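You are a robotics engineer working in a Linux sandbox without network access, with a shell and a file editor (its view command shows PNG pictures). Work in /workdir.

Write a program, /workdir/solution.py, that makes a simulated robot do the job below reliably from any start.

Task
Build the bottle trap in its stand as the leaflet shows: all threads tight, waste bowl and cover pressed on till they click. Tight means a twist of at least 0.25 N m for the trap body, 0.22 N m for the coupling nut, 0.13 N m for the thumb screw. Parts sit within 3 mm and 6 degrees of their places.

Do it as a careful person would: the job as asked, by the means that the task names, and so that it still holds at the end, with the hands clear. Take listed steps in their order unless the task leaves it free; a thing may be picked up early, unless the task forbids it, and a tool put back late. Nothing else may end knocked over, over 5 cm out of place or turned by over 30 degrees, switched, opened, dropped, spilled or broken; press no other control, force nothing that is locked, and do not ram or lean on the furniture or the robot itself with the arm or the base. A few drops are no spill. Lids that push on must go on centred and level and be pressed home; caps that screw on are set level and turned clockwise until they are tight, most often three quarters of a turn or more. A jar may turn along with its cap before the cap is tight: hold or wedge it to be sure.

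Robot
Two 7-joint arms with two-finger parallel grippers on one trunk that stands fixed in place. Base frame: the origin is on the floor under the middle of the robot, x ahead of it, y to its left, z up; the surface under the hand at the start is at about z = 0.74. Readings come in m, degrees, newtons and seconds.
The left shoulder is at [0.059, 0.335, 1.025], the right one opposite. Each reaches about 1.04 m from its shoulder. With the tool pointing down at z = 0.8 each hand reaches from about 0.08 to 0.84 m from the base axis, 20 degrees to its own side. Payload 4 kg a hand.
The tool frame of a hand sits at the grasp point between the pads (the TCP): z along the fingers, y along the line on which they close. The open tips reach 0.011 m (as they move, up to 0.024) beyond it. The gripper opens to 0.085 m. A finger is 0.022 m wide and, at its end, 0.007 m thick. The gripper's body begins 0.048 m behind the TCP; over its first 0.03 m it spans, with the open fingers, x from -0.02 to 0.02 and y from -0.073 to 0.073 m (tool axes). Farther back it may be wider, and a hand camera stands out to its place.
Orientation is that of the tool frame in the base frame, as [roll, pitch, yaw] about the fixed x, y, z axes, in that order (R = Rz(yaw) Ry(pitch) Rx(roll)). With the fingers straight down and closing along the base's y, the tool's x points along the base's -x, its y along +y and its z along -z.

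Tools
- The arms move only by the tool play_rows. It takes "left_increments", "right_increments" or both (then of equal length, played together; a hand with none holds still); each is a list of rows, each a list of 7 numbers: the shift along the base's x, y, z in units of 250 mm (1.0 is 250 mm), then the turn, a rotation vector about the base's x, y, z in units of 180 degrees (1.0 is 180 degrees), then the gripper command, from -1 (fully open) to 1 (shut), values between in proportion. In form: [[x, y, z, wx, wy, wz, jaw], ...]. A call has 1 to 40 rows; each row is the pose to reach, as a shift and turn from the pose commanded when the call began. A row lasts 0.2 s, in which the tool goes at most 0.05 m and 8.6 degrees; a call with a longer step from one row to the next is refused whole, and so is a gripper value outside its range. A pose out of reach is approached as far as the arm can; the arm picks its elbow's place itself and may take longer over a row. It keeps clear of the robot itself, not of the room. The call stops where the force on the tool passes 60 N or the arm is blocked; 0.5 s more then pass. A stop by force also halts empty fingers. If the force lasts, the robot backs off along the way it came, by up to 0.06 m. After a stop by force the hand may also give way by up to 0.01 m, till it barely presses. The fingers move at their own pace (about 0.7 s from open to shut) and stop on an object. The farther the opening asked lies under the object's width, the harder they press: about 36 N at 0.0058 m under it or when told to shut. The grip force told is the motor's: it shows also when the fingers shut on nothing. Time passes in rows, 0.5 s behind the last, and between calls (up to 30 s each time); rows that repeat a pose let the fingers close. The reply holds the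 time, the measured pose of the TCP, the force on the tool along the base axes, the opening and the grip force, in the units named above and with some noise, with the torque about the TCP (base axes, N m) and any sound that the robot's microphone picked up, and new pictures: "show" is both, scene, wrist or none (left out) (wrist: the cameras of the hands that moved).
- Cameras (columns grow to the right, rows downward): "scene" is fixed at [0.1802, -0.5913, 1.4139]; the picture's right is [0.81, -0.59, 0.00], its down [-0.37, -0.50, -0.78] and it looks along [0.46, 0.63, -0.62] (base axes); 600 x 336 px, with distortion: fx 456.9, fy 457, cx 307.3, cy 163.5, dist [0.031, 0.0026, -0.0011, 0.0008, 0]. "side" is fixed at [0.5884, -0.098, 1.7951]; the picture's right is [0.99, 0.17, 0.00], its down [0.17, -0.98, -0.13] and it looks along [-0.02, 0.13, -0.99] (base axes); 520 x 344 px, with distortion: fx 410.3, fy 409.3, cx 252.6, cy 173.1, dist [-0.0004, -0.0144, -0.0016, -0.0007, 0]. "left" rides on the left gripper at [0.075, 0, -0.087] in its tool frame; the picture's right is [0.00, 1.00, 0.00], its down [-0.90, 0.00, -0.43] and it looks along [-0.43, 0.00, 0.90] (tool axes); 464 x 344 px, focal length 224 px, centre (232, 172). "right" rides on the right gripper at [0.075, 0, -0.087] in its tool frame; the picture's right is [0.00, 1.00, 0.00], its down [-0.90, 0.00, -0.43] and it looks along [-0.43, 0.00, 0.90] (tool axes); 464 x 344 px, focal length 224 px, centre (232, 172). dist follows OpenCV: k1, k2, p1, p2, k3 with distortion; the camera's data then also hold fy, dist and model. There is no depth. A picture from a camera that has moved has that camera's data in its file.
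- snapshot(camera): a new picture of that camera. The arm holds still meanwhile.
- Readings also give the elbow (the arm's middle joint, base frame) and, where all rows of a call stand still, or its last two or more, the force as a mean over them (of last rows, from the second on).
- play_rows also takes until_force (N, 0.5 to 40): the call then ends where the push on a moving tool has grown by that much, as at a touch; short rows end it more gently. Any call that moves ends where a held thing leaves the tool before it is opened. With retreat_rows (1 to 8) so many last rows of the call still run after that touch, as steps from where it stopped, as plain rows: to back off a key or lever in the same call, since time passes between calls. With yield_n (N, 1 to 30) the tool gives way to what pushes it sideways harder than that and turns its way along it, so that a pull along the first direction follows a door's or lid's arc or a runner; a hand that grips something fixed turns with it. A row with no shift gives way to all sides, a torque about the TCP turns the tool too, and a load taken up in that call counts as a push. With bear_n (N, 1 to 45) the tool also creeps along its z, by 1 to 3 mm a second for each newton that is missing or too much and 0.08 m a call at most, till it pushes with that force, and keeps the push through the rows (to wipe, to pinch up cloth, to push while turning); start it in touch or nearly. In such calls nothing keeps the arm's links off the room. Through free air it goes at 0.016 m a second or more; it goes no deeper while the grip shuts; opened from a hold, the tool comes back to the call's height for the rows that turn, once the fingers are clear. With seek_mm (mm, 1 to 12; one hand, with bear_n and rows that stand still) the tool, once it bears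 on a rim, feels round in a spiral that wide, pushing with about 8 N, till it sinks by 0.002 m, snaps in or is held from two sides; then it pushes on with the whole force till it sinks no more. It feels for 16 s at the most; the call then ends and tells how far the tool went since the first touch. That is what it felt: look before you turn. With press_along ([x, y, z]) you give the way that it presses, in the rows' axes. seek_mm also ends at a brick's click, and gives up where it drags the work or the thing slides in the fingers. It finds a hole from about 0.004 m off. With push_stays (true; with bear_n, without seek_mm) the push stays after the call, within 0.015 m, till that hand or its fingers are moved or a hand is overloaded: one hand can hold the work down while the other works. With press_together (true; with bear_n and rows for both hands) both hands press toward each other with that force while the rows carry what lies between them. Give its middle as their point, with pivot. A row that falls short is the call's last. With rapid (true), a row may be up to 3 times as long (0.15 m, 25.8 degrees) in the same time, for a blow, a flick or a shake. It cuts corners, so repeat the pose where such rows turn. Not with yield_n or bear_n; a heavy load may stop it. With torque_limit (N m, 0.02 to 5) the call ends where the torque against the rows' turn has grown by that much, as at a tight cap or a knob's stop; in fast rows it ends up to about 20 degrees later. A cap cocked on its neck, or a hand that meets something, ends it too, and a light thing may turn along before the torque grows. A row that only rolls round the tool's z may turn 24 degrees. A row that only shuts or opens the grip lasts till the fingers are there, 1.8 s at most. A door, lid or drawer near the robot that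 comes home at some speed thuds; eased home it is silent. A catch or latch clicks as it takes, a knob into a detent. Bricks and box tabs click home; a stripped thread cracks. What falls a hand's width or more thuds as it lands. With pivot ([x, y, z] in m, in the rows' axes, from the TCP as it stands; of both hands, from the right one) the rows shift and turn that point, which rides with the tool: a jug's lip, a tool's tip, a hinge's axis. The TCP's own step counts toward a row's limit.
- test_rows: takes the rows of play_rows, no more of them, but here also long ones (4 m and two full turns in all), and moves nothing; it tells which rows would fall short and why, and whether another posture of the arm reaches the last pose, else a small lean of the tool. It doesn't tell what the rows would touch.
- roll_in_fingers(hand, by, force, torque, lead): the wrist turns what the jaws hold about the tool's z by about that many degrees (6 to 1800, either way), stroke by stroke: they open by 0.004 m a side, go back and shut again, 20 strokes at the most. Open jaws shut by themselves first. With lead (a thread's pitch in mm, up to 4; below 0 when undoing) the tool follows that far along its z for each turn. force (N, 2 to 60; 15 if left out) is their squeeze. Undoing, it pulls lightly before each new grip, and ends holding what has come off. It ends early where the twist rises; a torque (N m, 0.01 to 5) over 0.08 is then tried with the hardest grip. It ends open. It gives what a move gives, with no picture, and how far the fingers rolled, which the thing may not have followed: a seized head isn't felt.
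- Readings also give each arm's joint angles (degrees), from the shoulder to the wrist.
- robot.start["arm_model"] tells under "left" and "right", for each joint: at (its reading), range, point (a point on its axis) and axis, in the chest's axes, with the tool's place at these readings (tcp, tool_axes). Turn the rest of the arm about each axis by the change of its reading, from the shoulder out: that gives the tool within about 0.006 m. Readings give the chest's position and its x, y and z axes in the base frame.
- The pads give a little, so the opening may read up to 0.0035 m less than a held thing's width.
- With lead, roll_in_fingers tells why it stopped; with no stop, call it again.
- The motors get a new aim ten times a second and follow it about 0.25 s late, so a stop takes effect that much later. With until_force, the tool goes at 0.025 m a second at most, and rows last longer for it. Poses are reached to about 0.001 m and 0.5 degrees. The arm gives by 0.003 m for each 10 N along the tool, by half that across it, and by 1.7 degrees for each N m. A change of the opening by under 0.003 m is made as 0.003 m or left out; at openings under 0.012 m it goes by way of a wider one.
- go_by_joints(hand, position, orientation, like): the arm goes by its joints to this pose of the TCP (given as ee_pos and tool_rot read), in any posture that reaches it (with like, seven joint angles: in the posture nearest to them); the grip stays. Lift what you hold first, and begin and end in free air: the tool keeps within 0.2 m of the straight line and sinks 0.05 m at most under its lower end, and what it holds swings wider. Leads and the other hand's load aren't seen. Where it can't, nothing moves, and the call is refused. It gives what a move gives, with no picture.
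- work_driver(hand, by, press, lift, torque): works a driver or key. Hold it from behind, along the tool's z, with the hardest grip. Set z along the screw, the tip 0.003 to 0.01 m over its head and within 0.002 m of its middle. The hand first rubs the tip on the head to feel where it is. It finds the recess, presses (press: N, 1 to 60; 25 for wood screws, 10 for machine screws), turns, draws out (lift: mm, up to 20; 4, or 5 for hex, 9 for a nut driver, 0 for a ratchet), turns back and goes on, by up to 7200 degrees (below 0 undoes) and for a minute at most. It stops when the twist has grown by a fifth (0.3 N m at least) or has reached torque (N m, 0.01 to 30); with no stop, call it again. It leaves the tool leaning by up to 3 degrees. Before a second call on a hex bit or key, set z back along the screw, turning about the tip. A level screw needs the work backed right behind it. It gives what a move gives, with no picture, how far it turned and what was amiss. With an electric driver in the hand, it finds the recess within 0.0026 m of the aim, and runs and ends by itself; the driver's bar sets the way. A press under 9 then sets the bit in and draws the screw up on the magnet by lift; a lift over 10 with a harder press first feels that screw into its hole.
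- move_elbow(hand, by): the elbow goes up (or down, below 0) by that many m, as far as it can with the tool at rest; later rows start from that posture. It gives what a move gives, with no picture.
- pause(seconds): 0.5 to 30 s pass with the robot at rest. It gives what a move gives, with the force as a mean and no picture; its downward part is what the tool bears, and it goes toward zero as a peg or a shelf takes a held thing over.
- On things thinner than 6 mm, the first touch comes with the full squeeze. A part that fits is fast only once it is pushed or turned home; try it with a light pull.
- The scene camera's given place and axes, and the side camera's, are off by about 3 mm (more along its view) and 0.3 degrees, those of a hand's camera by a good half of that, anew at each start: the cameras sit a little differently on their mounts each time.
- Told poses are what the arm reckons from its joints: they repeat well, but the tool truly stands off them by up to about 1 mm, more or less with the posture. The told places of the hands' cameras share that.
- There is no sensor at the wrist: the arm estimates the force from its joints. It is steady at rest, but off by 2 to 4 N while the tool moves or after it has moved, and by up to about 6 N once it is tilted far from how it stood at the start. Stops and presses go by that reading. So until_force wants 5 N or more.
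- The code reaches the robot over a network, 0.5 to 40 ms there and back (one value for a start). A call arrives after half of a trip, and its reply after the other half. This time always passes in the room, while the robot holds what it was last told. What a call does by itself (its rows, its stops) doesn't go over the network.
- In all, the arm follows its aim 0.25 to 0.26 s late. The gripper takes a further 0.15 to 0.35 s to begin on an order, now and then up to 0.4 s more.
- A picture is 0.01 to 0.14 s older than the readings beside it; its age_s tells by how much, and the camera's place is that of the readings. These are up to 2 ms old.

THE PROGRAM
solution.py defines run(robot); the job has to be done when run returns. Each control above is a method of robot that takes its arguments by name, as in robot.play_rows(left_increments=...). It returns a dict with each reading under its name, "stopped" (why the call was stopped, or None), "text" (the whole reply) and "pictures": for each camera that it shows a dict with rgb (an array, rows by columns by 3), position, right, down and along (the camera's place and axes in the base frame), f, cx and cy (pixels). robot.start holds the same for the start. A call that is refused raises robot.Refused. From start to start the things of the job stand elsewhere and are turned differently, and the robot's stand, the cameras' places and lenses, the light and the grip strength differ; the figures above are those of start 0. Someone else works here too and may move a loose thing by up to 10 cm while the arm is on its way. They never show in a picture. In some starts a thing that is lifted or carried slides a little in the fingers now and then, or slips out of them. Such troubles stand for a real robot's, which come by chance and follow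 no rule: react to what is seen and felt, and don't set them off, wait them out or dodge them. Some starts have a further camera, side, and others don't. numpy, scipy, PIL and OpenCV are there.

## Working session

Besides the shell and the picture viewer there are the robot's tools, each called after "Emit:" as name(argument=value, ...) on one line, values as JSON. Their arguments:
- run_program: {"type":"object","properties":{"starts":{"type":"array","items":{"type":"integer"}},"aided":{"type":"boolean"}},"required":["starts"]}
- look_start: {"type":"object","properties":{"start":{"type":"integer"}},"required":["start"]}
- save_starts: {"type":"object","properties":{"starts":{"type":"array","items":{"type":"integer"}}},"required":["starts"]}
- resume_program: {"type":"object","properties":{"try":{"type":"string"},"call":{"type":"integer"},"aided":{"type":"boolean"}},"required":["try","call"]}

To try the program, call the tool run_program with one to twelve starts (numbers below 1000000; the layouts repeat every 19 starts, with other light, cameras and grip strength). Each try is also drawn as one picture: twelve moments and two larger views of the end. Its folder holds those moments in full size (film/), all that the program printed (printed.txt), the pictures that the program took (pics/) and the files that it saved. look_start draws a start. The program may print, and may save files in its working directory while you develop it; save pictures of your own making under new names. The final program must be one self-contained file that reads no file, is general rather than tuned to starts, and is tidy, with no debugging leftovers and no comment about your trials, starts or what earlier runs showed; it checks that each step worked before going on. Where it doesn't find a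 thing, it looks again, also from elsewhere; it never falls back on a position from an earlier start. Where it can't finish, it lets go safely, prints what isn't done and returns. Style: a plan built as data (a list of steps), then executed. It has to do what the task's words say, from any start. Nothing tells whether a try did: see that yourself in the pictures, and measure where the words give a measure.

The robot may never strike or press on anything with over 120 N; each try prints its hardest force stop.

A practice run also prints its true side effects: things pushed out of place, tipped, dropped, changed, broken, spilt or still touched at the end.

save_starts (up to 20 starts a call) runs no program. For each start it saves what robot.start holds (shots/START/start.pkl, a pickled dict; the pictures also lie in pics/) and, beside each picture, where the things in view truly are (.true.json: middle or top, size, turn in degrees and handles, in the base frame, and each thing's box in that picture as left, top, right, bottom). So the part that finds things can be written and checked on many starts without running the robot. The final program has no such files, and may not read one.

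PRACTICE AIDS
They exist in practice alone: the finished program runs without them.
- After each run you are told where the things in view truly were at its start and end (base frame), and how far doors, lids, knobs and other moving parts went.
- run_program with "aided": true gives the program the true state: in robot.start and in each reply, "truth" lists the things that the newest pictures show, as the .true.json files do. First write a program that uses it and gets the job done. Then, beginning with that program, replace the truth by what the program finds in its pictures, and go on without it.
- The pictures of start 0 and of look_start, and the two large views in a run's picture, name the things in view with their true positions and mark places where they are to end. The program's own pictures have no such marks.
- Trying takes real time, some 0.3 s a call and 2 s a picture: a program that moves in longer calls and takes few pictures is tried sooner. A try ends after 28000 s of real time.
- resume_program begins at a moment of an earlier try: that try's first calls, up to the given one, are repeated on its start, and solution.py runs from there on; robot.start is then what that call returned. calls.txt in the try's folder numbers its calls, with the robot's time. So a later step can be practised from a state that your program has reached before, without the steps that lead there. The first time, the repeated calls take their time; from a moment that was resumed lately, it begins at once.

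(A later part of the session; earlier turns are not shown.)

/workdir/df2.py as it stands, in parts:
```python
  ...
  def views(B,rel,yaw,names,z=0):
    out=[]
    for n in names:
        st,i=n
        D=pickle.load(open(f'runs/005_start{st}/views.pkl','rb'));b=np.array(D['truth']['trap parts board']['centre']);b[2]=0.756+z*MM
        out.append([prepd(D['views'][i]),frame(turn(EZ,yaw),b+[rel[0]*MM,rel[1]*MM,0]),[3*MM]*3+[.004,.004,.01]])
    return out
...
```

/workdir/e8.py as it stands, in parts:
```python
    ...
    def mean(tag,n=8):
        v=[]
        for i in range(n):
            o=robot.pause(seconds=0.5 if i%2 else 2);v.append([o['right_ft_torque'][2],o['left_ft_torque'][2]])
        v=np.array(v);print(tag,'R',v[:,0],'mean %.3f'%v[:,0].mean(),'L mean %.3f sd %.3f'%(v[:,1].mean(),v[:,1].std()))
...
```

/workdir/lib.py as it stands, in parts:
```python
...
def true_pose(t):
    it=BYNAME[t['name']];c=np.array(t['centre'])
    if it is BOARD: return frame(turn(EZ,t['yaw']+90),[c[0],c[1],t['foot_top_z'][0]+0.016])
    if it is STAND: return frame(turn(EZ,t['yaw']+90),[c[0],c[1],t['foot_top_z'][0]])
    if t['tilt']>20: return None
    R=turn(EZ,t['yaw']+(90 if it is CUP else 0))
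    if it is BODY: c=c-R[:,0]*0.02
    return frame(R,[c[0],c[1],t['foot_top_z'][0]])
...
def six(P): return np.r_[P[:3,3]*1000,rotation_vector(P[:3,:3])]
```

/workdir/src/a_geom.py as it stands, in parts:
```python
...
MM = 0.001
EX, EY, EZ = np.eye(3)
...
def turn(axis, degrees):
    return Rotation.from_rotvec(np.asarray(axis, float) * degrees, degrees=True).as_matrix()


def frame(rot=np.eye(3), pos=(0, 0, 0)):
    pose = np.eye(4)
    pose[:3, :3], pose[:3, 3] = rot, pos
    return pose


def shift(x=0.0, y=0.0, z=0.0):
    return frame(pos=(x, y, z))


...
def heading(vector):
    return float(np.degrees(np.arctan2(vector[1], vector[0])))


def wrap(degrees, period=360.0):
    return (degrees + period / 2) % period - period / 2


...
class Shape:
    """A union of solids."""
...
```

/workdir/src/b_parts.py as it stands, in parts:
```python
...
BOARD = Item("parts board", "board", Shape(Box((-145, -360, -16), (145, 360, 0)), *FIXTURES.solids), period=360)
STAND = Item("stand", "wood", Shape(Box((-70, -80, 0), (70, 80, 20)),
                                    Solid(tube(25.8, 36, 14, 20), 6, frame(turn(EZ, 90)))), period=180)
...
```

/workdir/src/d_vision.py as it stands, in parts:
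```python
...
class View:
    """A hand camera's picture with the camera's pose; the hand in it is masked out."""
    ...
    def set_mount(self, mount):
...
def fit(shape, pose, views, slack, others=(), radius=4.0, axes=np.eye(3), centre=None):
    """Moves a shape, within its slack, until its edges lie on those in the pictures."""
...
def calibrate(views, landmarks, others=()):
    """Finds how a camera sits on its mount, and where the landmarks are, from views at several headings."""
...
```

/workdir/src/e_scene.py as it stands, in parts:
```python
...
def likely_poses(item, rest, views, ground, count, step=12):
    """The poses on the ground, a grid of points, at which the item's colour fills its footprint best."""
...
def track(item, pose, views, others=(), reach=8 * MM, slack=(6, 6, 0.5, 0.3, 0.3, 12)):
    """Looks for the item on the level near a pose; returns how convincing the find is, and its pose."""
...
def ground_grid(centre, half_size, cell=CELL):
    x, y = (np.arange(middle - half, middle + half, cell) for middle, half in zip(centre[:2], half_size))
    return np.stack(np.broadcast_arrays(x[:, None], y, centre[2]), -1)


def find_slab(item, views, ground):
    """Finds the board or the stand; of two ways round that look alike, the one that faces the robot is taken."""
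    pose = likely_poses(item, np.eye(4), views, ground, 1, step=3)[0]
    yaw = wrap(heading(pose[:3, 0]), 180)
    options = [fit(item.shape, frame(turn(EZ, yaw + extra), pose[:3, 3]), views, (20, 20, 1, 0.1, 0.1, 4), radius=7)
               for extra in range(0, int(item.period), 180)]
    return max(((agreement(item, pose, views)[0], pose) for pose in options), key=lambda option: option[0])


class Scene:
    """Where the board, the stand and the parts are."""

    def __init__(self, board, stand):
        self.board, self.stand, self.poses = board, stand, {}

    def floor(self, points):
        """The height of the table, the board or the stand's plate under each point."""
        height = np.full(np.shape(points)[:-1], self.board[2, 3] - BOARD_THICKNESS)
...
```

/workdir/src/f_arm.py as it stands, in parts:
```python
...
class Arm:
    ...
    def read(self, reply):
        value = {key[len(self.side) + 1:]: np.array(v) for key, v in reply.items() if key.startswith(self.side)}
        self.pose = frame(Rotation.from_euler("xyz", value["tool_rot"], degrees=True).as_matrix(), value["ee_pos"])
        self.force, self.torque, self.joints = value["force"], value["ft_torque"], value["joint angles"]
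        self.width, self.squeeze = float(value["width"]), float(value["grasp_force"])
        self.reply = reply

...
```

Emit:
run_program(starts=[19,20,21,22,23,24,25,26,27,28], aided=true)

```text
start 19: the program ran to its end; ended at 82 s after 60 calls; force stops 0; side effects: none; picture: runs/027_start19/film.png
truly, at the start (base frame, m): trap cup middle [0.511, 0.181, 0.785], turned -90.0 degrees; hair sieve middle [0.601, 0.181, 0.78], turned -90.0 degrees; cup seal middle [0.691, 0.181, 0.765], turned -90.0 degrees; dip pipe middle [0.513, 0.086, 0.819], turned -21.0 degrees; pipe washer middle [0.511, 0.271, 0.766], turned -90.0 degrees; slip ring middle [0.511, 0.356, 0.765], turned -90.0 degrees; waste gasket middle [0.601, -0.079, 0.765], turned -90.0 degrees; fibre washer middle [0.691, -0.079, 0.765], turned -90.0 degrees; waste strainer middle [0.553, -0.219, 0.765], turned 159.0 degrees; trap body middle [0.691, 0.291, 0.794], turned 90.0 degrees; coupling nut middle [0.576, 0.321, 0.77], turned 169.0 degrees; waste bowl middle [0.511, -0.079, 0.78], turned -90.0 degrees; thumb screw middle [0.705, -0.267, 0.765], turned -179.0 degrees; waste cover middle [0.638, -0.216, 0.765], turned 0.0 degrees; trap stand middle [0.636, 0.051, 0.773], turned -90.0 degrees; trap parts board middle [0.596, 0.051, 0.759], turned -90.0 degrees
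truly, at the end (base frame, m): trap cup middle [0.511, 0.181, 0.785], turned -90.0 degrees; hair sieve middle [0.601, 0.181, 0.78], turned -90.0 degrees; cup seal middle [0.691, 0.181, 0.765], turned -90.0 degrees; dip pipe middle [0.513, 0.086, 0.819], turned -21.0 degrees; pipe washer middle [0.511, 0.271, 0.766], turned -90.0 degrees; slip ring middle [0.511, 0.356, 0.765], turned -90.0 degrees; waste gasket middle [0.601, -0.079, 0.765], turned -90.0 degrees; fibre washer middle [0.691, -0.079, 0.765], turned -90.0 degrees; waste strainer middle [0.553, -0.219, 0.765], turned 159.0 degrees; trap body middle [0.691, 0.291, 0.794], turned 90.0 degrees; coupling nut middle [0.576, 0.321, 0.77], turned 169.0 degrees; waste bowl middle [0.511, -0.079, 0.78], turned -90.0 degrees; thumb screw middle [0.705, -0.267, 0.765], turned -179.0 degrees; waste cover middle [0.638, -0.216, 0.765], turned 0.0 degrees; trap stand middle [0.636, 0.051, 0.773], turned -90.0 degrees; trap parts board middle [0.596, 0.051, 0.759], turned -90.0 degrees
truly, parts that move: brown mailer left front ear turns from 90 (shut) to 0 (open) degrees: -0 at the start, -0 to -0 on the way, -0 at the end; brown mailer left inner wall turns from 90 (shut) to 0 (open) degrees: 0 at the start, 0 to 0 on the way, 0 at the end
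board 0.47948835845401905 [0.595 0.044 0.756] [0.596, 0.051, 0.759]
stand 0.7060222330926724 [0.633 0.053 0.754]

start 20: the program ran to its end; ended at 84 s after 60 calls; force stops 0; side effects: none; picture: runs/027_start20/film.png
truly, at the start (base frame, m): trap cup middle [0.459, -0.011, 0.785], turned -23.0 degrees; hair sieve middle [0.491, 0.117, 0.78], turned 179.0 degrees; cup seal middle [0.641, 0.131, 0.765], turned -90.0 degrees; dip pipe middle [0.547, 0.255, 0.819], turned 146.0 degrees; pipe washer middle [0.461, 0.221, 0.766], turned -90.0 degrees; slip ring middle [0.461, 0.306, 0.765], turned -90.0 degrees; waste gasket middle [0.551, -0.129, 0.765], turned -90.0 degrees; fibre washer middle [0.641, -0.129, 0.765], turned -90.0 degrees; waste strainer middle [0.487, -0.256, 0.765], turned -54.0 degrees; trap body middle [0.641, 0.241, 0.794], turned 90.0 degrees; coupling nut middle [0.641, 0.339, 0.77], turned 60.0 degrees; waste bowl middle [0.461, -0.129, 0.78], turned -90.0 degrees; thumb screw middle [0.662, -0.206, 0.765], turned 86.0 degrees; waste cover middle [0.632, -0.294, 0.765], turned -53.0 degrees; fudge box middle [0.596, -0.412, 0.749], turned -3.0 degrees; trap stand middle [0.586, 0.001, 0.773], turned -90.0 degrees
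truly, at the end (base frame, m): trap cup middle [0.459, -0.011, 0.785], turned -23.0 degrees; hair sieve middle [0.491, 0.117, 0.78], turned 179.0 degrees; cup seal middle [0.641, 0.131, 0.765], turned -90.0 degrees; dip pipe middle [0.547, 0.255, 0.819], turned 146.0 degrees; pipe washer middle [0.461, 0.221, 0.766], turned -90.0 degrees; slip ring middle [0.461, 0.306, 0.765], turned -90.0 degrees; waste gasket middle [0.551, -0.129, 0.765], turned -90.0 degrees; fibre washer middle [0.641, -0.129, 0.765], turned -90.0 degrees; waste strainer middle [0.487, -0.256, 0.765], turned -54.0 degrees; trap body middle [0.641, 0.241, 0.794], turned 90.0 degrees; coupling nut middle [0.641, 0.339, 0.77], turned 60.0 degrees; waste bowl middle [0.461, -0.129, 0.78], turned -90.0 degrees; thumb screw middle [0.662, -0.206, 0.765], turned 86.0 degrees; waste cover middle [0.632, -0.294, 0.765], turned -53.0 degrees; trap stand middle [0.586, 0.001, 0.773], turned -90.0 degrees; trap parts board middle [0.546, 0.001, 0.759], turned -90.0 degrees
truly, parts that move: brown mailer left inner wall turns from 90 (shut) to 0 (open) degrees: 0 at the start, 0 to 0 on the way, 0 at the end; brown mailer left wall top turns from 90 (shut) to 0 (open) degrees: 0 at the start, 0 to 0 on the way, 0 at the end
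board 0.4358380501089103 [ 0.548 -0.011  0.755] [0.546, 0.001, 0.759]
stand 0.8394198112034519 [0.589 0.002 0.754]

start 21: the program ran to its end; ended at 87 s after 60 calls; force stops 0; side effects: none; picture: runs/027_start21/film.png
truly, at the start (base frame, m): trap cup middle [0.461, 0.181, 0.785], turned -90.0 degrees; hair sieve middle [0.551, 0.181, 0.78], turned -90.0 degrees; cup seal middle [0.641, 0.181, 0.765], turned -90.0 degrees; dip pipe middle [0.623, 0.267, 0.819], turned -53.0 degrees; pipe washer middle [0.461, 0.271, 0.766], turned -90.0 degrees; slip ring middle [0.461, 0.356, 0.765], turned -90.0 degrees; waste gasket middle [0.551, -0.079, 0.765], turned -90.0 degrees; fibre washer middle [0.641, -0.079, 0.765], turned -90.0 degrees; waste strainer middle [0.456, -0.228, 0.765], turned 28.0 degrees; trap body middle [0.637, 0.352, 0.781], turned -2.0 degrees; coupling nut middle [0.543, 0.391, 0.77], turned -122.0 degrees; waste bowl middle [0.461, -0.079, 0.78], turned -90.0 degrees; thumb screw middle [0.477, 0.039, 0.765], turned 21.0 degrees; waste cover middle [0.667, -0.196, 0.765], turned 148.0 degrees; trap stand middle [0.586, 0.051, 0.773], turned -90.0 degrees; trap parts board middle [0.546, 0.051, 0.759], turned -90.0 degrees
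truly, at the end (base frame, m): trap cup middle [0.461, 0.181, 0.785], turned -90.0 degrees; hair sieve middle [0.551, 0.181, 0.78], turned -90.0 degrees; cup seal middle [0.641, 0.181, 0.765], turned -90.0 degrees; dip pipe middle [0.623, 0.267, 0.819], turned -53.0 degrees; pipe washer middle [0.461, 0.271, 0.766], turned -90.0 degrees; slip ring middle [0.461, 0.356, 0.765], turned -90.0 degrees; waste gasket middle [0.551, -0.079, 0.765], turned -90.0 degrees; fibre washer middle [0.641, -0.079, 0.765], turned -90.0 degrees; waste strainer middle [0.456, -0.228, 0.765], turned 28.0 degrees; trap body middle [0.637, 0.352, 0.781], turned -2.0 degrees; coupling nut middle [0.543, 0.391, 0.77], turned -122.0 degrees; waste bowl middle [0.461, -0.079, 0.78], turned -90.0 degrees; thumb screw middle [0.477, 0.039, 0.765], turned 21.0 degrees; waste cover middle [0.667, -0.196, 0.765], turned 148.0 degrees; trap stand middle [0.586, 0.051, 0.773], turned -90.0 degrees; trap parts board middle [0.546, 0.051, 0.759], turned -90.0 degrees
truly, parts that move: brown mailer left inner wall turns from 90 (shut) to 0 (open) degrees: 0 at the start, 0 to 0 on the way, 0 at the end; brown mailer left wall top turns from 90 (shut) to 0 (open) degrees: 0 at the start, 0 to 0 on the way, 0 at the end
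board 0.46879327931753934 [0.548 0.035 0.755] [0.546, 0.051, 0.759]
stand 0.8431865530251171 [0.588 0.049 0.757]

start 22: the program ran to its end; ended at 83 s after 60 calls; force stops 0; side effects: none; picture: runs/027_start22/film.png
truly, at the start (base frame, m): trap cup middle [0.511, 0.081, 0.785], turned -90.0 degrees; hair sieve middle [0.586, 0.11, 0.78], turned -15.0 degrees; cup seal middle [0.691, 0.081, 0.765], turned -90.0 degrees; dip pipe middle [0.601, 0.171, 0.819], turned -90.0 degrees; pipe washer middle [0.511, 0.171, 0.766], turned -90.0 degrees; slip ring middle [0.511, 0.256, 0.765], turned -90.0 degrees; waste gasket middle [0.601, -0.179, 0.765], turned -90.0 degrees; fibre washer middle [0.691, -0.179, 0.765], turned -90.0 degrees; waste strainer middle [0.526, -0.265, 0.765], turned -136.0 degrees; trap body middle [0.679, 0.189, 0.781], turned -93.0 degrees; coupling nut middle [0.686, 0.299, 0.77], turned -109.0 degrees; waste bowl middle [0.685, -0.343, 0.78], turned 93.0 degrees; thumb screw middle [0.53, -0.153, 0.765], turned -88.0 degrees; waste cover middle [0.537, -0.365, 0.765], turned -23.0 degrees; trap parts board middle [0.596, -0.049, 0.759], turned -90.0 degrees; trap stand middle [0.636, -0.049, 0.773], turned -90.0 degrees
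truly, at the end (base frame, m): trap cup middle [0.511, 0.081, 0.785], turned -90.0 degrees; hair sieve middle [0.586, 0.11, 0.78], turned -15.0 degrees; cup seal middle [0.691, 0.081, 0.765], turned -90.0 degrees; dip pipe middle [0.601, 0.171, 0.819], turned -90.0 degrees; pipe washer middle [0.511, 0.171, 0.766], turned -90.0 degrees; slip ring middle [0.511, 0.256, 0.765], turned -90.0 degrees; waste gasket middle [0.601, -0.179, 0.765], turned -90.0 degrees; fibre washer middle [0.691, -0.179, 0.765], turned -90.0 degrees; waste strainer middle [0.526, -0.265, 0.765], turned -136.0 degrees; trap body middle [0.679, 0.189, 0.781], turned -93.0 degrees; coupling nut middle [0.686, 0.299, 0.77], turned -109.0 degrees; waste bowl middle [0.685, -0.343, 0.78], turned 93.0 degrees; thumb screw middle [0.53, -0.153, 0.765], turned -88.0 degrees; waste cover middle [0.537, -0.365, 0.765], turned -23.0 degrees; trap stand middle [0.636, -0.049, 0.773], turned -90.0 degrees; trap parts board middle [0.596, -0.049, 0.759], turned -90.0 degrees
truly, parts that move: brown mailer left inner wall turns from 90 (shut) to 0 (open) degrees: 0 at the start, 0 to 0 on the way, 0 at the end
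board 0.3862715786824907 [ 0.597 -0.055  0.757] [0.596, -0.049, 0.759]
stand 0.8023947739642687 [ 0.635 -0.046  0.755]

start 23: the program ran to its end; ended at 83 s after 60 calls; force stops 0; side effects: none; picture: runs/027_start23/film.png
truly, at the start (base frame, m): trap cup middle [0.511, 0.081, 0.785], turned -90.0 degrees; hair sieve middle [0.601, 0.081, 0.78], turned -90.0 degrees; cup seal middle [0.691, 0.081, 0.765], turned -90.0 degrees; dip pipe middle [0.601, 0.171, 0.819], turned -90.0 degrees; pipe washer middle [0.511, 0.171, 0.766], turned -90.0 degrees; slip ring middle [0.511, 0.256, 0.765], turned -90.0 degrees; waste gasket middle [0.601, -0.179, 0.765], turned -90.0 degrees; fibre washer middle [0.691, -0.179, 0.765], turned -90.0 degrees; waste strainer middle [0.68, -0.364, 0.765], turned 157.0 degrees; trap body middle [0.693, 0.241, 0.781], turned 77.0 degrees; coupling nut middle [0.595, 0.3, 0.77], turned -111.0 degrees; waste bowl middle [0.704, -0.263, 0.78], turned -169.0 degrees; thumb screw middle [0.64, -0.25, 0.765], turned 5.0 degrees; waste cover middle [0.51, -0.073, 0.765], turned 152.0 degrees; trap stand middle [0.636, -0.049, 0.773], turned -90.0 degrees; trap parts board middle [0.596, -0.049, 0.759], turned -90.0 degrees
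truly, at the end (base frame, m): trap cup middle [0.511, 0.081, 0.785], turned -90.0 degrees; hair sieve middle [0.601, 0.081, 0.78], turned -90.0 degrees; cup seal middle [0.691, 0.081, 0.765], turned -90.0 degrees; dip pipe middle [0.601, 0.171, 0.819], turned -90.0 degrees; pipe washer middle [0.511, 0.171, 0.766], turned -90.0 degrees; slip ring middle [0.511, 0.256, 0.765], turned -90.0 degrees; waste gasket middle [0.601, -0.179, 0.765], turned -90.0 degrees; fibre washer middle [0.691, -0.179, 0.765], turned -90.0 degrees; waste strainer middle [0.68, -0.364, 0.765], turned 157.0 degrees; trap body middle [0.693, 0.241, 0.781], turned 77.0 degrees; coupling nut middle [0.595, 0.3, 0.77], turned -111.0 degrees; waste bowl middle [0.704, -0.263, 0.78], turned -169.0 degrees; thumb screw middle [0.64, -0.25, 0.765], turned 5.0 degrees; waste cover middle [0.51, -0.073, 0.765], turned 152.0 degrees; trap stand middle [0.636, -0.049, 0.773], turned -90.0 degrees; trap parts board middle [0.596, -0.049, 0.759], turned -90.0 degrees
truly, parts that move: brown mailer left inner wall turns from 90 (shut) to 0 (open) degrees: 0 at the start, 0 to 0 on the way, 0 at the end
board 0.40598845851745097 [ 0.597 -0.058  0.756] [0.596, -0.049, 0.759]
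stand 0.8221548120176919 [ 0.636 -0.05   0.758]

start 24: the program ran to its end; ended at 85 s after 60 calls; force stops 0; side effects: none; picture: runs/027_start24/film.png
truly, at the start (base frame, m): trap cup middle [0.51, -0.166, 0.785], turned 88.0 degrees; hair sieve middle [0.71, 0.284, 0.78], turned -87.0 degrees; cup seal middle [0.691, 0.081, 0.765], turned -90.0 degrees; dip pipe middle [0.625, 0.203, 0.819], turned -100.0 degrees; pipe washer middle [0.511, 0.171, 0.766], turned -90.0 degrees; slip ring middle [0.511, 0.256, 0.765], turned -90.0 degrees; waste gasket middle [0.601, -0.179, 0.765], turned -90.0 degrees; fibre washer middle [0.691, -0.179, 0.765], turned -90.0 degrees; waste strainer middle [0.511, -0.269, 0.765], turned -90.0 degrees; trap body middle [0.748, 0.163, 0.775], turned -180.0 degrees; coupling nut middle [0.523, 0.08, 0.77], turned 165.0 degrees; waste bowl middle [0.507, -0.086, 0.78], turned -82.0 degrees; thumb screw middle [0.561, -0.326, 0.765], turned -47.0 degrees; waste cover middle [0.688, -0.307, 0.765], turned -170.0 degrees; fudge box middle [0.646, -0.462, 0.749], turned -3.0 degrees; brown mailer left inner wall middle [0.558, -0.533, 0.741], turned to 0.0 degrees (shut 90.0, open 0.0)
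truly, at the end (base frame, m): trap cup middle [0.51, -0.166, 0.785], turned 88.0 degrees; hair sieve middle [0.71, 0.284, 0.78], turned -87.0 degrees; cup seal middle [0.691, 0.081, 0.765], turned -90.0 degrees; dip pipe middle [0.625, 0.203, 0.819], turned -100.0 degrees; pipe washer middle [0.511, 0.171, 0.766], turned -90.0 degrees; slip ring middle [0.511, 0.256, 0.765], turned -90.0 degrees; waste gasket middle [0.601, -0.179, 0.765], turned -90.0 degrees; fibre washer middle [0.691, -0.179, 0.765], turned -90.0 degrees; waste strainer middle [0.511, -0.269, 0.765], turned -90.0 degrees; trap body middle [0.748, 0.163, 0.775], turned -180.0 degrees; coupling nut middle [0.523, 0.08, 0.77], turned 165.0 degrees; waste bowl middle [0.507, -0.086, 0.78], turned -82.0 degrees; thumb screw middle [0.561, -0.326, 0.765], turned -47.0 degrees; waste cover middle [0.688, -0.307, 0.765], turned -170.0 degrees; trap stand middle [0.636, -0.049, 0.773], turned -90.0 degrees; trap parts board middle [0.596, -0.049, 0.759], turned -90.0 degrees
truly, parts that move: brown mailer left inner wall turns from 90 (shut) to 0 (open) degrees: 0 at the start, 0 to 0 on the way, 0 at the end
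board 0.3761365158678374 [ 0.596 -0.059  0.755] [0.596, -0.049, 0.759]
stand 0.8147759141841027 [ 0.637 -0.048  0.753]

start 25: the program crashed; ended at 31 s after 20 calls; force stops 0; side effects: none; picture: runs/027_start25/film.png
truly, at the start (base frame, m): trap cup middle [0.47, 0.108, 0.785], turned -178.0 degrees; hair sieve middle [0.485, 0.178, 0.78], turned -89.0 degrees; cup seal middle [0.641, 0.181, 0.765], turned -90.0 degrees; dip pipe middle [0.551, 0.271, 0.819], turned -90.0 degrees; pipe washer middle [0.461, 0.271, 0.766], turned -90.0 degrees; slip ring middle [0.461, 0.356, 0.765], turned -90.0 degrees; waste gasket middle [0.551, -0.079, 0.765], turned -90.0 degrees; fibre washer middle [0.641, -0.079, 0.765], turned -90.0 degrees; waste strainer middle [0.453, -0.262, 0.765], turned 142.0 degrees; trap body middle [0.678, 0.332, 0.78], turned -40.0 degrees; coupling nut middle [0.545, 0.341, 0.77], turned -105.0 degrees; waste bowl middle [0.461, -0.079, 0.78], turned -90.0 degrees; thumb screw middle [0.483, -0.022, 0.765], turned 23.0 degrees; waste cover middle [0.652, -0.206, 0.765], turned -125.0 degrees; trap stand middle [0.586, 0.051, 0.773], turned -90.0 degrees; trap parts board middle [0.546, 0.051, 0.759], turned -90.0 degrees
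truly, at the end (base frame, m): trap cup middle [0.47, 0.108, 0.785], turned -178.0 degrees; hair sieve middle [0.485, 0.178, 0.78], turned -89.0 degrees; cup seal middle [0.641, 0.181, 0.765], turned -90.0 degrees; dip pipe middle [0.551, 0.271, 0.819], turned -90.0 degrees; pipe washer middle [0.461, 0.271, 0.766], turned -90.0 degrees; slip ring middle [0.461, 0.356, 0.765], turned -90.0 degrees; waste gasket middle [0.551, -0.079, 0.765], turned -90.0 degrees; fibre washer middle [0.641, -0.079, 0.765], turned -90.0 degrees; waste strainer middle [0.453, -0.262, 0.765], turned 142.0 degrees; trap body middle [0.678, 0.332, 0.78], turned -40.0 degrees; coupling nut middle [0.545, 0.341, 0.77], turned -105.0 degrees; waste bowl middle [0.461, -0.079, 0.78], turned -90.0 degrees; thumb screw middle [0.483, -0.022, 0.765], turned 23.0 degrees; waste cover middle [0.652, -0.206, 0.765], turned -125.0 degrees; trap stand middle [0.586, 0.051, 0.773], turned -90.0 degrees; trap parts board middle [0.546, 0.051, 0.759], turned -90.0 degrees
truly, parts that move: brown mailer left inner wall turns from 90 (shut) to 0 (open) degrees: 0 at the start, 0 to 0 on the way, 0 at the end; brown mailer left wall top turns from 90 (shut) to 0 (open) degrees: 0 at the start, 0 to 0 on the way, 0 at the end
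board 0.44586510450328304 [0.549 0.048 0.757] [0.546, 0.051, 0.759]
stand 0.6813465481486415 [0.583 0.052 0.754]
Traceback (most recent call last):
  File "solution.py", line 823, in run
    go(A,rolled(A,frame(DOWN,apply(st,[0,0,0.2])),rolls[-1]))
    ~~^^^^^^^^^^^^^^^^^^^^^^^^^^^^^^^^^^^^^^^^^^^^^^^^^^^^^^^
  File "solution.py", line 812, in go
    def go(A,P): A.follow(A.swing(A.aim,A.leaned(P)))
                 ~~~~~~~~^^^^^^^^^^^^^^^^^^^^^^^^^^^^
  File "solution.py", line 751, in follow
    raise Trouble(f"the {self.side} hand did not arrive ({stopped or 'it fell short'})")
<run_path>.Trouble: the left hand did not arrive (it fell short)

start 26: the program ran to its end; ended at 85 s after 60 calls; force stops 0; side effects: none; picture: runs/027_start26/film.png
truly, at the start (base frame, m): trap cup middle [0.461, 0.131, 0.785], turned -90.0 degrees; hair sieve middle [0.46, 0.032, 0.78], turned -23.0 degrees; cup seal middle [0.641, 0.131, 0.765], turned -90.0 degrees; dip pipe middle [0.551, 0.221, 0.819], turned -90.0 degrees; pipe washer middle [0.461, 0.221, 0.766], turned -90.0 degrees; slip ring middle [0.461, 0.306, 0.765], turned -90.0 degrees; waste gasket middle [0.551, -0.129, 0.765], turned -90.0 degrees; fibre washer middle [0.641, -0.129, 0.765], turned -90.0 degrees; waste strainer middle [0.478, -0.285, 0.765], turned -161.0 degrees; trap body middle [0.641, 0.241, 0.794], turned 90.0 degrees; coupling nut middle [0.544, 0.335, 0.77], turned 14.0 degrees; waste bowl middle [0.461, -0.129, 0.78], turned -90.0 degrees; thumb screw middle [0.492, -0.203, 0.765], turned -143.0 degrees; waste cover middle [0.59, -0.21, 0.765], turned 71.0 degrees; trap stand middle [0.586, 0.001, 0.773], turned -90.0 degrees; trap parts board middle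 [0.546, 0.001, 0.759], turned -90.0 degrees
truly, at the end (base frame, m): trap cup middle [0.461, 0.131, 0.785], turned -90.0 degrees; hair sieve middle [0.46, 0.032, 0.78], turned -23.0 degrees; cup seal middle [0.641, 0.131, 0.765], turned -90.0 degrees; dip pipe middle [0.551, 0.221, 0.819], turned -90.0 degrees; pipe washer middle [0.461, 0.221, 0.766], turned -90.0 degrees; slip ring middle [0.461, 0.306, 0.765], turned -90.0 degrees; waste gasket middle [0.551, -0.129, 0.765], turned -90.0 degrees; fibre washer middle [0.641, -0.129, 0.765], turned -90.0 degrees; waste strainer middle [0.478, -0.285, 0.765], turned -161.0 degrees; trap body middle [0.641, 0.241, 0.794], turned 90.0 degrees; coupling nut middle [0.544, 0.335, 0.77], turned 14.0 degrees; waste bowl middle [0.461, -0.129, 0.78], turned -90.0 degrees; thumb screw middle [0.492, -0.203, 0.765], turned -143.0 degrees; waste cover middle [0.59, -0.21, 0.765], turned 71.0 degrees; trap stand middle [0.586, 0.001, 0.773], turned -90.0 degrees; trap parts board middle [0.546, 0.001, 0.759], turned -90.0 degrees
truly, parts that move: brown mailer left inner wall turns from 90 (shut) to 0 (open) degrees: 0 at the start, 0 to 0 on the way, 0 at the end; brown mailer left wall top turns from 90 (shut) to 0 (open) degrees: 0 at the start, 0 to 0 on the way, 0 at the end
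board 0.4801629309771261 [ 0.545 -0.007  0.756] [0.546, 0.001, 0.759]
stand 0.8550513610540887 [0.585 0.001 0.757]

start 27: the program ran to its end; ended at 83 s after 60 calls; force stops 0; side effects: none; picture: runs/027_start27/film.png
truly, at the start (base frame, m): trap cup middle [0.557, -0.099, 0.785], turned -154.0 degrees; hair sieve middle [0.666, 0.048, 0.78], turned 123.0 degrees; cup seal middle [0.741, 0.031, 0.765], turned -90.0 degrees; dip pipe middle [0.621, 0.14, 0.819], turned -90.0 degrees; pipe washer middle [0.561, 0.121, 0.766], turned -90.0 degrees; slip ring middle [0.561, 0.206, 0.765], turned -90.0 degrees; waste gasket middle [0.651, -0.229, 0.765], turned -90.0 degrees; fibre washer middle [0.741, -0.229, 0.765], turned -90.0 degrees; waste strainer middle [0.599, -0.383, 0.765], turned -127.0 degrees; trap body middle [0.734, 0.189, 0.781], turned -107.0 degrees; coupling nut middle [0.651, 0.206, 0.77], turned -90.0 degrees; waste bowl middle [0.561, -0.229, 0.78], turned -90.0 degrees; thumb screw middle [0.704, -0.317, 0.765], turned 70.0 degrees; waste cover middle [0.778, -0.372, 0.765], turned -140.0 degrees; trap parts board middle [0.646, -0.099, 0.759], turned -90.0 degrees; trap stand middle [0.686, -0.099, 0.773], turned -90.0 degrees
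truly, at the end (base frame, m): trap cup middle [0.557, -0.099, 0.785], turned -154.0 degrees; hair sieve middle [0.666, 0.048, 0.78], turned 123.0 degrees; cup seal middle [0.741, 0.031, 0.765], turned -90.0 degrees; dip pipe middle [0.621, 0.14, 0.819], turned -90.0 degrees; pipe washer middle [0.561, 0.121, 0.766], turned -90.0 degrees; slip ring middle [0.561, 0.206, 0.765], turned -90.0 degrees; waste gasket middle [0.651, -0.229, 0.765], turned -90.0 degrees; fibre washer middle [0.741, -0.229, 0.765], turned -90.0 degrees; waste strainer middle [0.599, -0.383, 0.765], turned -127.0 degrees; trap body middle [0.734, 0.189, 0.781], turned -107.0 degrees; coupling nut middle [0.651, 0.206, 0.77], turned -90.0 degrees; waste bowl middle [0.561, -0.229, 0.78], turned -90.0 degrees; thumb screw middle [0.704, -0.317, 0.765], turned 70.0 degrees; waste cover middle [0.778, -0.372, 0.765], turned -140.0 degrees; trap stand middle [0.686, -0.099, 0.773], turned -90.0 degrees; trap parts board middle [0.646, -0.099, 0.759], turned -90.0 degrees
board 0.43883071086766917 [ 0.646 -0.106  0.755] [0.646, -0.099, 0.759]
stand 0.7851593146076356 [ 0.688 -0.099  0.754]

start 28: the program ran to its end; ended at 83 s after 60 calls; force stops 0; side effects: none; picture: runs/027_start28/film.png
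truly, at the start (base frame, m): trap cup middle [0.461, 0.131, 0.785], turned -90.0 degrees; hair sieve middle [0.454, 0.034, 0.78], turned -23.0 degrees; cup seal middle [0.641, 0.131, 0.765], turned -90.0 degrees; dip pipe middle [0.63, 0.334, 0.819], turned 134.0 degrees; pipe washer middle [0.461, 0.221, 0.766], turned -90.0 degrees; slip ring middle [0.461, 0.306, 0.765], turned -90.0 degrees; waste gasket middle [0.551, -0.129, 0.765], turned -90.0 degrees; fibre washer middle [0.641, -0.129, 0.765], turned -90.0 degrees; waste strainer middle [0.477, -0.217, 0.765], turned 134.0 degrees; trap body middle [0.641, 0.241, 0.794], turned 90.0 degrees; coupling nut middle [0.551, 0.306, 0.77], turned -90.0 degrees; waste bowl middle [0.459, -0.087, 0.78], turned -21.0 degrees; thumb screw middle [0.586, -0.302, 0.765], turned -118.0 degrees; waste cover middle [0.652, -0.279, 0.765], turned 11.0 degrees; trap stand middle [0.586, 0.001, 0.773], turned -90.0 degrees; fudge box middle [0.596, -0.412, 0.749], turned -3.0 degrees
truly, at the end (base frame, m): trap cup middle [0.461, 0.131, 0.785], turned -90.0 degrees; hair sieve middle [0.454, 0.034, 0.78], turned -23.0 degrees; cup seal middle [0.641, 0.131, 0.765], turned -90.0 degrees; dip pipe middle [0.63, 0.334, 0.819], turned 134.0 degrees; pipe washer middle [0.461, 0.221, 0.766], turned -90.0 degrees; slip ring middle [0.461, 0.306, 0.765], turned -90.0 degrees; waste gasket middle [0.551, -0.129, 0.765], turned -90.0 degrees; fibre washer middle [0.641, -0.129, 0.765], turned -90.0 degrees; waste strainer middle [0.477, -0.217, 0.765], turned 134.0 degrees; trap body middle [0.641, 0.241, 0.794], turned 90.0 degrees; coupling nut middle [0.551, 0.306, 0.77], turned -90.0 degrees; waste bowl middle [0.459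, -0.087, 0.78], turned -21.0 degrees; thumb screw middle [0.586, -0.302, 0.765], turned -118.0 degrees; waste cover middle [0.652, -0.279, 0.765], turned 11.0 degrees; trap stand middle [0.586, 0.001, 0.773], turned -90.0 degrees; trap parts board middle [0.546, 0.001, 0.759], turned -90.0 degrees
truly, parts that move: brown mailer left inner wall turns from 90 (shut) to 0 (open) degrees: 0 at the start, 0 to 0 on the way, 0 at the end; brown mailer left wall top turns from 90 (shut) to 0 (open) degrees: 0 at the start, 0 to 0 on the way, 0 at the end
board 0.4543401700460741 [ 0.547 -0.01   0.756] [0.546, 0.001, 0.759]
stand 0.8455347851910489 [0.586 0.002 0.757]
```

```bash
cd /workdir; tail -4 runs/027_start25/calls.txt | cut -c1-700; python3 - <<'E'
import pickle,numpy as np
np.set_printoptions(suppress=True,linewidth=200)
for s in (19,21,27):
    D=pickle.load(open(f'runs/027_start{s}/views.pkl','rb'))
    for v in D['views']: 
        if v['side']=='left' or s==27: print(s,v['side'],v['tag'],v['q'])
E
```

```text
17 28.1 s play_rows
18 29.1 s pause
19 29.2 s snapshot
20 31.2 s play_rows
19 left over [-11.4  35.1 -57.8  58.2  29.5  99.8 144.4]
19 left far [-13.4  43.4 -48.   70.8  31.3  78.8 123.7]
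19 left far [ -4.4  38.2 -27.1  71.1  16.9  74.8  43.7]
19 left far [  7.3  35.2  -4.7  72.2   2.8  72.7 -36.2]
19 left far [  19.    35.3   16.2   72.8   -9.7   73.2 -116.9]
19 left near [  30.3   56.4   10.8   58.4   -9.7   66.1 -121.7]
19 left near [ 22.1  57.   -8.5  57.4   7.7  66.4 -41.5]
19 left near [ 14.4  59.5 -28.5  57.6  26.4  68.3  38.3]
19 left near [  8.6  63.9 -46.2  57.2  42.5  73.3 120.4]
21 left over [-11.5  35.7 -59.3  57.8  30.9 100.5 143.7]
21 left far [-16.5  39.1 -51.8  80.8  31.1  74.9 122.1]
21 left far [ -6.   33.  -30.2  81.2  16.9  70.4  43.5]
21 left far [  7.4  29.8  -7.5  82.    3.9  68.4 -36.2]
21 left far [  20.1   29.6   13.    82.6   -6.9   68.6 -117.1]
21 left near [  32.5   51.2    9.3   69.4   -8.2   60.3 -120.6]
21 left near [ 21.6  52.1 -13.2  68.8  11.9  60.5 -43.8]
21 left near [ 12.   56.  -34.4  68.5  31.1  64.3  34.6]
21 left near [  5.7  61.9 -52.3  67.9  47.3  71.2 115.6]
27 left over [ -5.6  31.  -42.   58.2  20.4  97.2 150.5]
27 right over [-14.1  39.7 -70.9  57.7  38.5 103.7 138.7]
27 left far [ 12.   53.2 -33.   43.4  25.7  88.4 130. ]
27 left far [ 17.2  51.1 -15.9  43.2  12.2  86.9  45.7]
27 left far [ 23.1  49.8   1.5  44.2  -1.2  85.9 -38.3]
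27 left far [  29.1   50.5   18.9   43.9  -14.4   87.6 -122.2]
27 left near [  36.7   73.2   16.7   21.1  -16.7   78.4 -129.3]
27 left near [ 35.4  73.7   7.8  19.5  -7.7  79.  -41. ]
27 left near [34.  73.2 -1.3 20.8  1.3 77.7 47. ]
27 left near [ 32.6  74.  -10.3  19.8   9.9  78.4 135.6]
27 right far [-19.   52.7 -58.1  58.7  42.5  87.6 119.7]
27 right far [-13.4  47.  -39.   59.1  27.4  82.2  37.8]
27 right far [ -6.2  43.3 -20.8  59.8  14.3  79.1 -44.7]
27 right far [   3.2   41.6   -0.2   60.3    0.3   78.1 -126.1]
27 right near [  19.3   61.5   -2.4   46.7    2.2   71.6 -129.8]
27 right near [ 14.2  62.8 -17.9  46.1  16.7  72.8 -46.3]
27 right near [  9.6  65.7 -33.9  45.1  31.6  75.9  37.7]
27 right near [  6.1  68.6 -47.9  45.5  44.8  79.  122.5]
```

```bash
cd /workdir && python3 - <<'E'
s=open('src/e_scene.py').read()
i=s.index('def find_slab');j=s.index('class Scene')
s=s[:i]+'''def find_slab(item, views, ground):
    """Finds the board or the stand, whichever way round it lies; returns how convincing the find is, and its pose."""
    pose = likely_poses(item, np.eye(4), views, ground, 1, step=3)[0]
    yaw = wrap(heading(pose[:3, 0]), 180)
    return max((track(item, frame(turn(EZ, yaw + extra), pose[:3, 3]), views, (), 24 * MM, (8, 8, 1, 0.1, 0.1, 3))
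                for extra in range(0, int(item.period), 180)), key=lambda find: find[0])


'''+s[j:]
open('src/e_scene.py','w').write(s)
E
cat >> lib.py <<'E'
def loadv(path):
    D=pickle.load(open(_g.glob(f'/workdir/runs/{path}/views.pkl')[0],'rb'))
    return D['truth'],[(v['side'],v['tag'],View(v['pic'],frame(v['R'],v['p']),v['w'],np.eye(4))) for v in D['views']]
E
cat > t5.py <<'E'
from lib import *
import sys
SOCK=Shape(STAND.shape.solids[1])
for s in eval(sys.argv[1]):
    T,V=loadv(f'027_start{s}');B=true_pose(T['trap parts board']);S=B@shift(0.04)
    vs=[v for sd,tag,v in V if tag=='over'];t=time.time()
    sc,b0=find_slab(BOARD,vs,ground_grid((0.6,0,0.756),(0.4,0.6),0.005));sc2,st0=find_slab(STAND,vs,ground_grid(b0[:3,3],(0.15,0.36),0.004))
    print(s,'board %.2f'%sc,(six(b0)-six(B))[[0,1,2,5]],'stand %.2f'%sc2,(six(st0)-six(S))[[0,1,2,5]],round(time.time()-t,1))
    b0[2,3]=st0[2,3]=0.756
    for side in ('left','right'):
        near=[v for sd,tag,v in V if sd==side and tag=='near']
        for tags in (('over','far'),('over','far','near')):
            vs=[v for sd,tag,v in V if sd==side and tag in tags]
            for v in vs: v.set_mount(np.eye(4))
            m,(b,st)=calibrate(vs,[(BOARD.shape,b0),(STAND.shape,st0)])
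            e=[];f=[]
            for v in near:
                v.set_mount(m);p=fit(SOCK,st,[v],(4,4,0.01,0.01,0.01,2));e.append((p[:2,3]-S[:2,3])*1000)
                p=fit(STAND.shape,st,[v],(4,4,40,0.5,0.5,2));f.append((p[2,3]-S[2,3])*1000)
            e=np.array(e);d=e-e.mean(0);loc=np.mean([x@v.tool[:2,:2] for x,v in zip(d,near)],0)
            print('   ',side[0],len(vs),np.round(six(m),2),'mean',np.round(e.mean(0),2),'tool-fixed',np.round(loc,2),'rms %.2f'%np.sqrt((d**2).sum(1).mean()),'dz',np.round(f,1))
E
(python3 t5.py 19,20,21,22 > /tmp/o1 & python3 t5.py 23,24,26,27,28 > /tmp/o2; wait); cat /tmp/o1 /tmp/o2
```

```text
19 board 0.51 [-2.797  1.084 -0.296  0.017] stand 0.70 [-3.464  1.745 -1.746  0.002] 8.7
    l 5 [-0.38  2.18 -4.13 -0.03 -0.14 -0.04] mean [-1.49 -0.92] tool-fixed [0.01 0.27] rms 0.28 dz [0.1 0.6 0.5 0.4]
    l 9 [-1.05  2.2  -3.67  0.   -0.01 -0.05] mean [-1.5  -0.78] tool-fixed [-0.22 -0.08] rms 0.25 dz [-0.4  0.2 -0.  -0.1]
    r 5 [ 0.7  -2.73 -1.74  0.02 -0.01  0.03] mean [-0.2   0.33] tool-fixed [0.1  0.06] rms 0.22 dz [0.5 0.6 0.4 0.2]
    r 9 [ 0.09 -1.92 -0.91  0.16  0.12 -0.11] mean [-0.35  0.37] tool-fixed [-0.64 -0.16] rms 0.69 dz [ 0.   0.1 -0.2 -0.4]
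20 board 0.54 [ 2.452  0.879 -1.427 -0.057] stand 0.84 [ 2.574  0.937 -1.898 -0.138] 8.4
    l 5 [-0.96  0.29 -0.82  0.07  0.03  0.02] mean [1.67 0.85] tool-fixed [-0.24  0.07] rms 0.30 dz [0.3 0.4 0.3 0.4]
    l 9 [-1.27  0.51 -0.6   0.15  0.09  0.02] mean [1.71 0.99] tool-fixed [-0.38  0.03] rms 0.45 dz [0.1 0.2 0.1 0.2]
    r 5 [-0.51 -0.53 -4.44 -0.07  0.03  0.02] mean [0.61 0.39] tool-fixed [-0.12 -0.07] rms 0.16 dz [0.3 0.4 0.6 0.5]
    r 9 [-0.45 -0.28 -4.19  0.01  0.03 -0.07] mean [0.64 0.35] tool-fixed [-0.39  0.02] rms 0.42 dz [0.1 0.1 0.4 0.3]
21 board 0.56 [ 1.781 -2.241  0.504 -0.12 ] stand 0.84 [ 1.771 -2.393  0.952  0.014] 8.4
    l 5 [-0.29  0.21  1.07  0.09  0.14  0.07] mean [ 1.47 -1.05] tool-fixed [ 0.03 -0.07] rms 0.16 dz [0.2 0.2 0.2 0.4]
    l 9 [-0.45  0.57  1.37  0.17  0.18  0.1 ] mean [ 1.51 -1.  ] tool-fixed [-0.27 -0.13] rms 0.32 dz [ 0.  -0.  -0.1  0.2]
    r 5 [-0.12 -0.46 -2.1  -0.1   0.11  0.01] mean [0.04 0.35] tool-fixed [0.13 0.12] rms 0.24 dz [0.5 0.4 0.5 0.4]
    r 9 [-0.61 -0.09 -1.82 -0.02  0.24 -0.2 ] mean [0.01 0.35] tool-fixed [-0.23  0.  ] rms 0.29 dz [0.3 0.2 0.3 0.3]
22 board 0.44 [ 1.28   2.242 -0.883  0.081] stand 0.79 [ 3.135  2.598 -1.585  0.22 ] 8.3
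    l 5 [-0.06  1.32 -2.34 -0.05 -0.05 -0.03] mean [-0.68  1.41] tool-fixed [-0.02  0.11] rms 0.16 dz [0.4 0.4 0.3 0.2]
    l 9 [-0.09  1.29 -1.79 -0.02 -0.07  0.12] mean [-0.74  1.41] tool-fixed [-0.29  0.  ] rms 0.33 dz [-0.1 -0.2 -0.3 -0.3]
    r 5 [-0.58 -0.38 -1.03 -0.05 -0.12 -0.06] mean [ 1.16 -0.02] tool-fixed [0.   0.11] rms 0.17 dz [ 0.6  0.7  0.3 -0. ]
    r 9 [-0.78 -0.07 -0.67  0.02 -0.07 -0.11] mean [ 1.13 -0.03] tool-fixed [-0.26  0.04] rms 0.29 dz [ 0.4  0.4 -0.  -0.3]
23 board 0.44 [ 0.095 -0.974  1.765  0.097] stand 0.82 [-0.052 -1.096  2.331  0.185] 8.4
    l 5 [ 0.54  1.2  -2.    0.11  0.13  0.05] mean [-0.03 -1.65] tool-fixed [-0.14  0.02] rms 0.17 dz [-0.1  0.2  0.3  0.1]
    l 9 [ 0.48  1.11 -1.66  0.11  0.12  0.29] mean [-0.04 -1.63] tool-fixed [-0.18 -0.12] rms 0.24 dz [-0.4 -0.2 -0.  -0.2]
    r 5 [-0.71 -0.5  -2.33 -0.1   0.02  0.01] mean [ 0.47 -0.63] tool-fixed [0.01 0.12] rms 0.15 dz [0.6 0.6 0.2 0.2]
    r 9 [-0.56 -0.21 -1.89 -0.03 -0.05  0.14] mean [ 0.52 -0.66] tool-fixed [-0.32  0.07] rms 0.36 dz [ 0.3  0.2 -0.2 -0.2]
24 board 0.45 [ 0.821  0.853 -2.508  0.171] stand 0.82 [ 1.408  1.105 -3.464  0.096] 8.1
    l 5 [-0.35  0.31 -3.78 -0.01 -0.01  0.01] mean [-1.52  0.92] tool-fixed [-0.32  0.03] rms 0.35 dz [ 0.   0.2 -0.1 -0.1]
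    l 9 [-0.4   0.04 -3.39 -0.04 -0.02  0.16] mean [-1.54  0.93] tool-fixed [-0.3  -0.07] rms 0.34 dz [-0.4 -0.2 -0.5 -0.5]
    r 5 [ 1.01 -0.42 -1.5  -0.16 -0.03 -0.03] mean [0.64 0.46] tool-fixed [-0.1   0.08] rms 0.14 dz [0.2 0.4 0.4 0.3]
    r 9 [ 1.06 -0.28 -1.3  -0.13 -0.06  0.02] mean [0.67 0.35] tool-fixed [-0.32  0.05] rms 0.33 dz [0.1 0.3 0.2 0.1]
26 board 0.57 [-0.806  0.406  1.016 -0.008] stand 0.85 [-0.851  0.186  1.31   0.056] 8.3
    l 5 [ 0.82  1.05  1.22 -0.05 -0.22 -0.1 ] mean [ 0.45 -2.06] tool-fixed [-0.4   0.16] rms 0.44 dz [0.5 0.6 1.  0.8]
    l 9 [ 0.83  1.02  1.47 -0.03 -0.25  0.07] mean [ 0.27 -2.12] tool-fixed [-0.38  0.01] rms 0.39 dz [0.2 0.3 0.7 0.5]
    r 5 [0.46 1.39 1.48 0.02 0.02 0.  ] mean [-0.02  0.52] tool-fixed [ 0.22 -0.08] rms 0.33 dz [0.5 0.4 0.3 0.3]
    r 9 [ 0.51  2.06  1.82  0.14  0.01 -0.06] mean [0.  0.5] tool-fixed [-0.29 -0.04] rms 0.33 dz [0.3 0.3 0.1 0.2]
27 board 0.44 [ 0.791  0.147 -0.576 -0.149] stand 0.78 [ 2.213  0.388 -1.82  -0.28 ] 8.3
    l 5 [ 0.79  0.65 -1.55 -0.05  0.08  0.  ] mean [-0.28  2.57] tool-fixed [-0.2   0.06] rms 0.27 dz [0.5 0.3 0.4 0.5]
    l 9 [ 0.68  0.53 -1.12 -0.04  0.09  0.08] mean [-0.22  2.65] tool-fixed [-0.27 -0.02] rms 0.31 dz [ 0.1 -0.2 -0.1  0.1]
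    r 5 [ 0.2   0.32  2.05 -0.08  0.01 -0.  ] mean [ 1.63 -0.82] tool-fixed [ 0.07 -0.1 ] rms 0.13 dz [0.7 0.5 0.7 0.9]
    r 9 [ 0.05  0.52  2.55 -0.02  0.07 -0.12] mean [ 1.71 -0.9 ] tool-fixed [-0.32 -0.05] rms 0.33 dz [0.3 0.1 0.2 0.5]
28 board 0.57 [0.907 1.077 0.706 0.002] stand 0.85 [0.378 1.121 0.872 0.145] 7.2
    l 5 [ 2.66  0.46 -2.78  0.07 -0.05 -0.07] mean [-0.03  1.86] tool-fixed [-0.29  0.15] rms 0.35 dz [0.4 0.3 0.6 0.4]
    l 9 [ 2.43  0.31 -2.37  0.09 -0.01 -0.05] mean [-0.06  1.87] tool-fixed [-0.38  0.02] rms 0.39 dz [-0.  -0.1  0.1 -0.1]
    r 5 [-0.42 -1.12 -3.08 -0.   -0.09 -0.04] mean [-0.5   0.48] tool-fixed [-0.21 -0.1 ] rms 0.36 dz [0.4 0.4 0.5 0.4]
    r 9 [-0.4  -0.91 -2.76  0.07 -0.11  0.05] mean [-0.47  0.43] tool-fixed [-0.43 -0.13] rms 0.49 dz [0.1 0.2 0.2 0.1]
```

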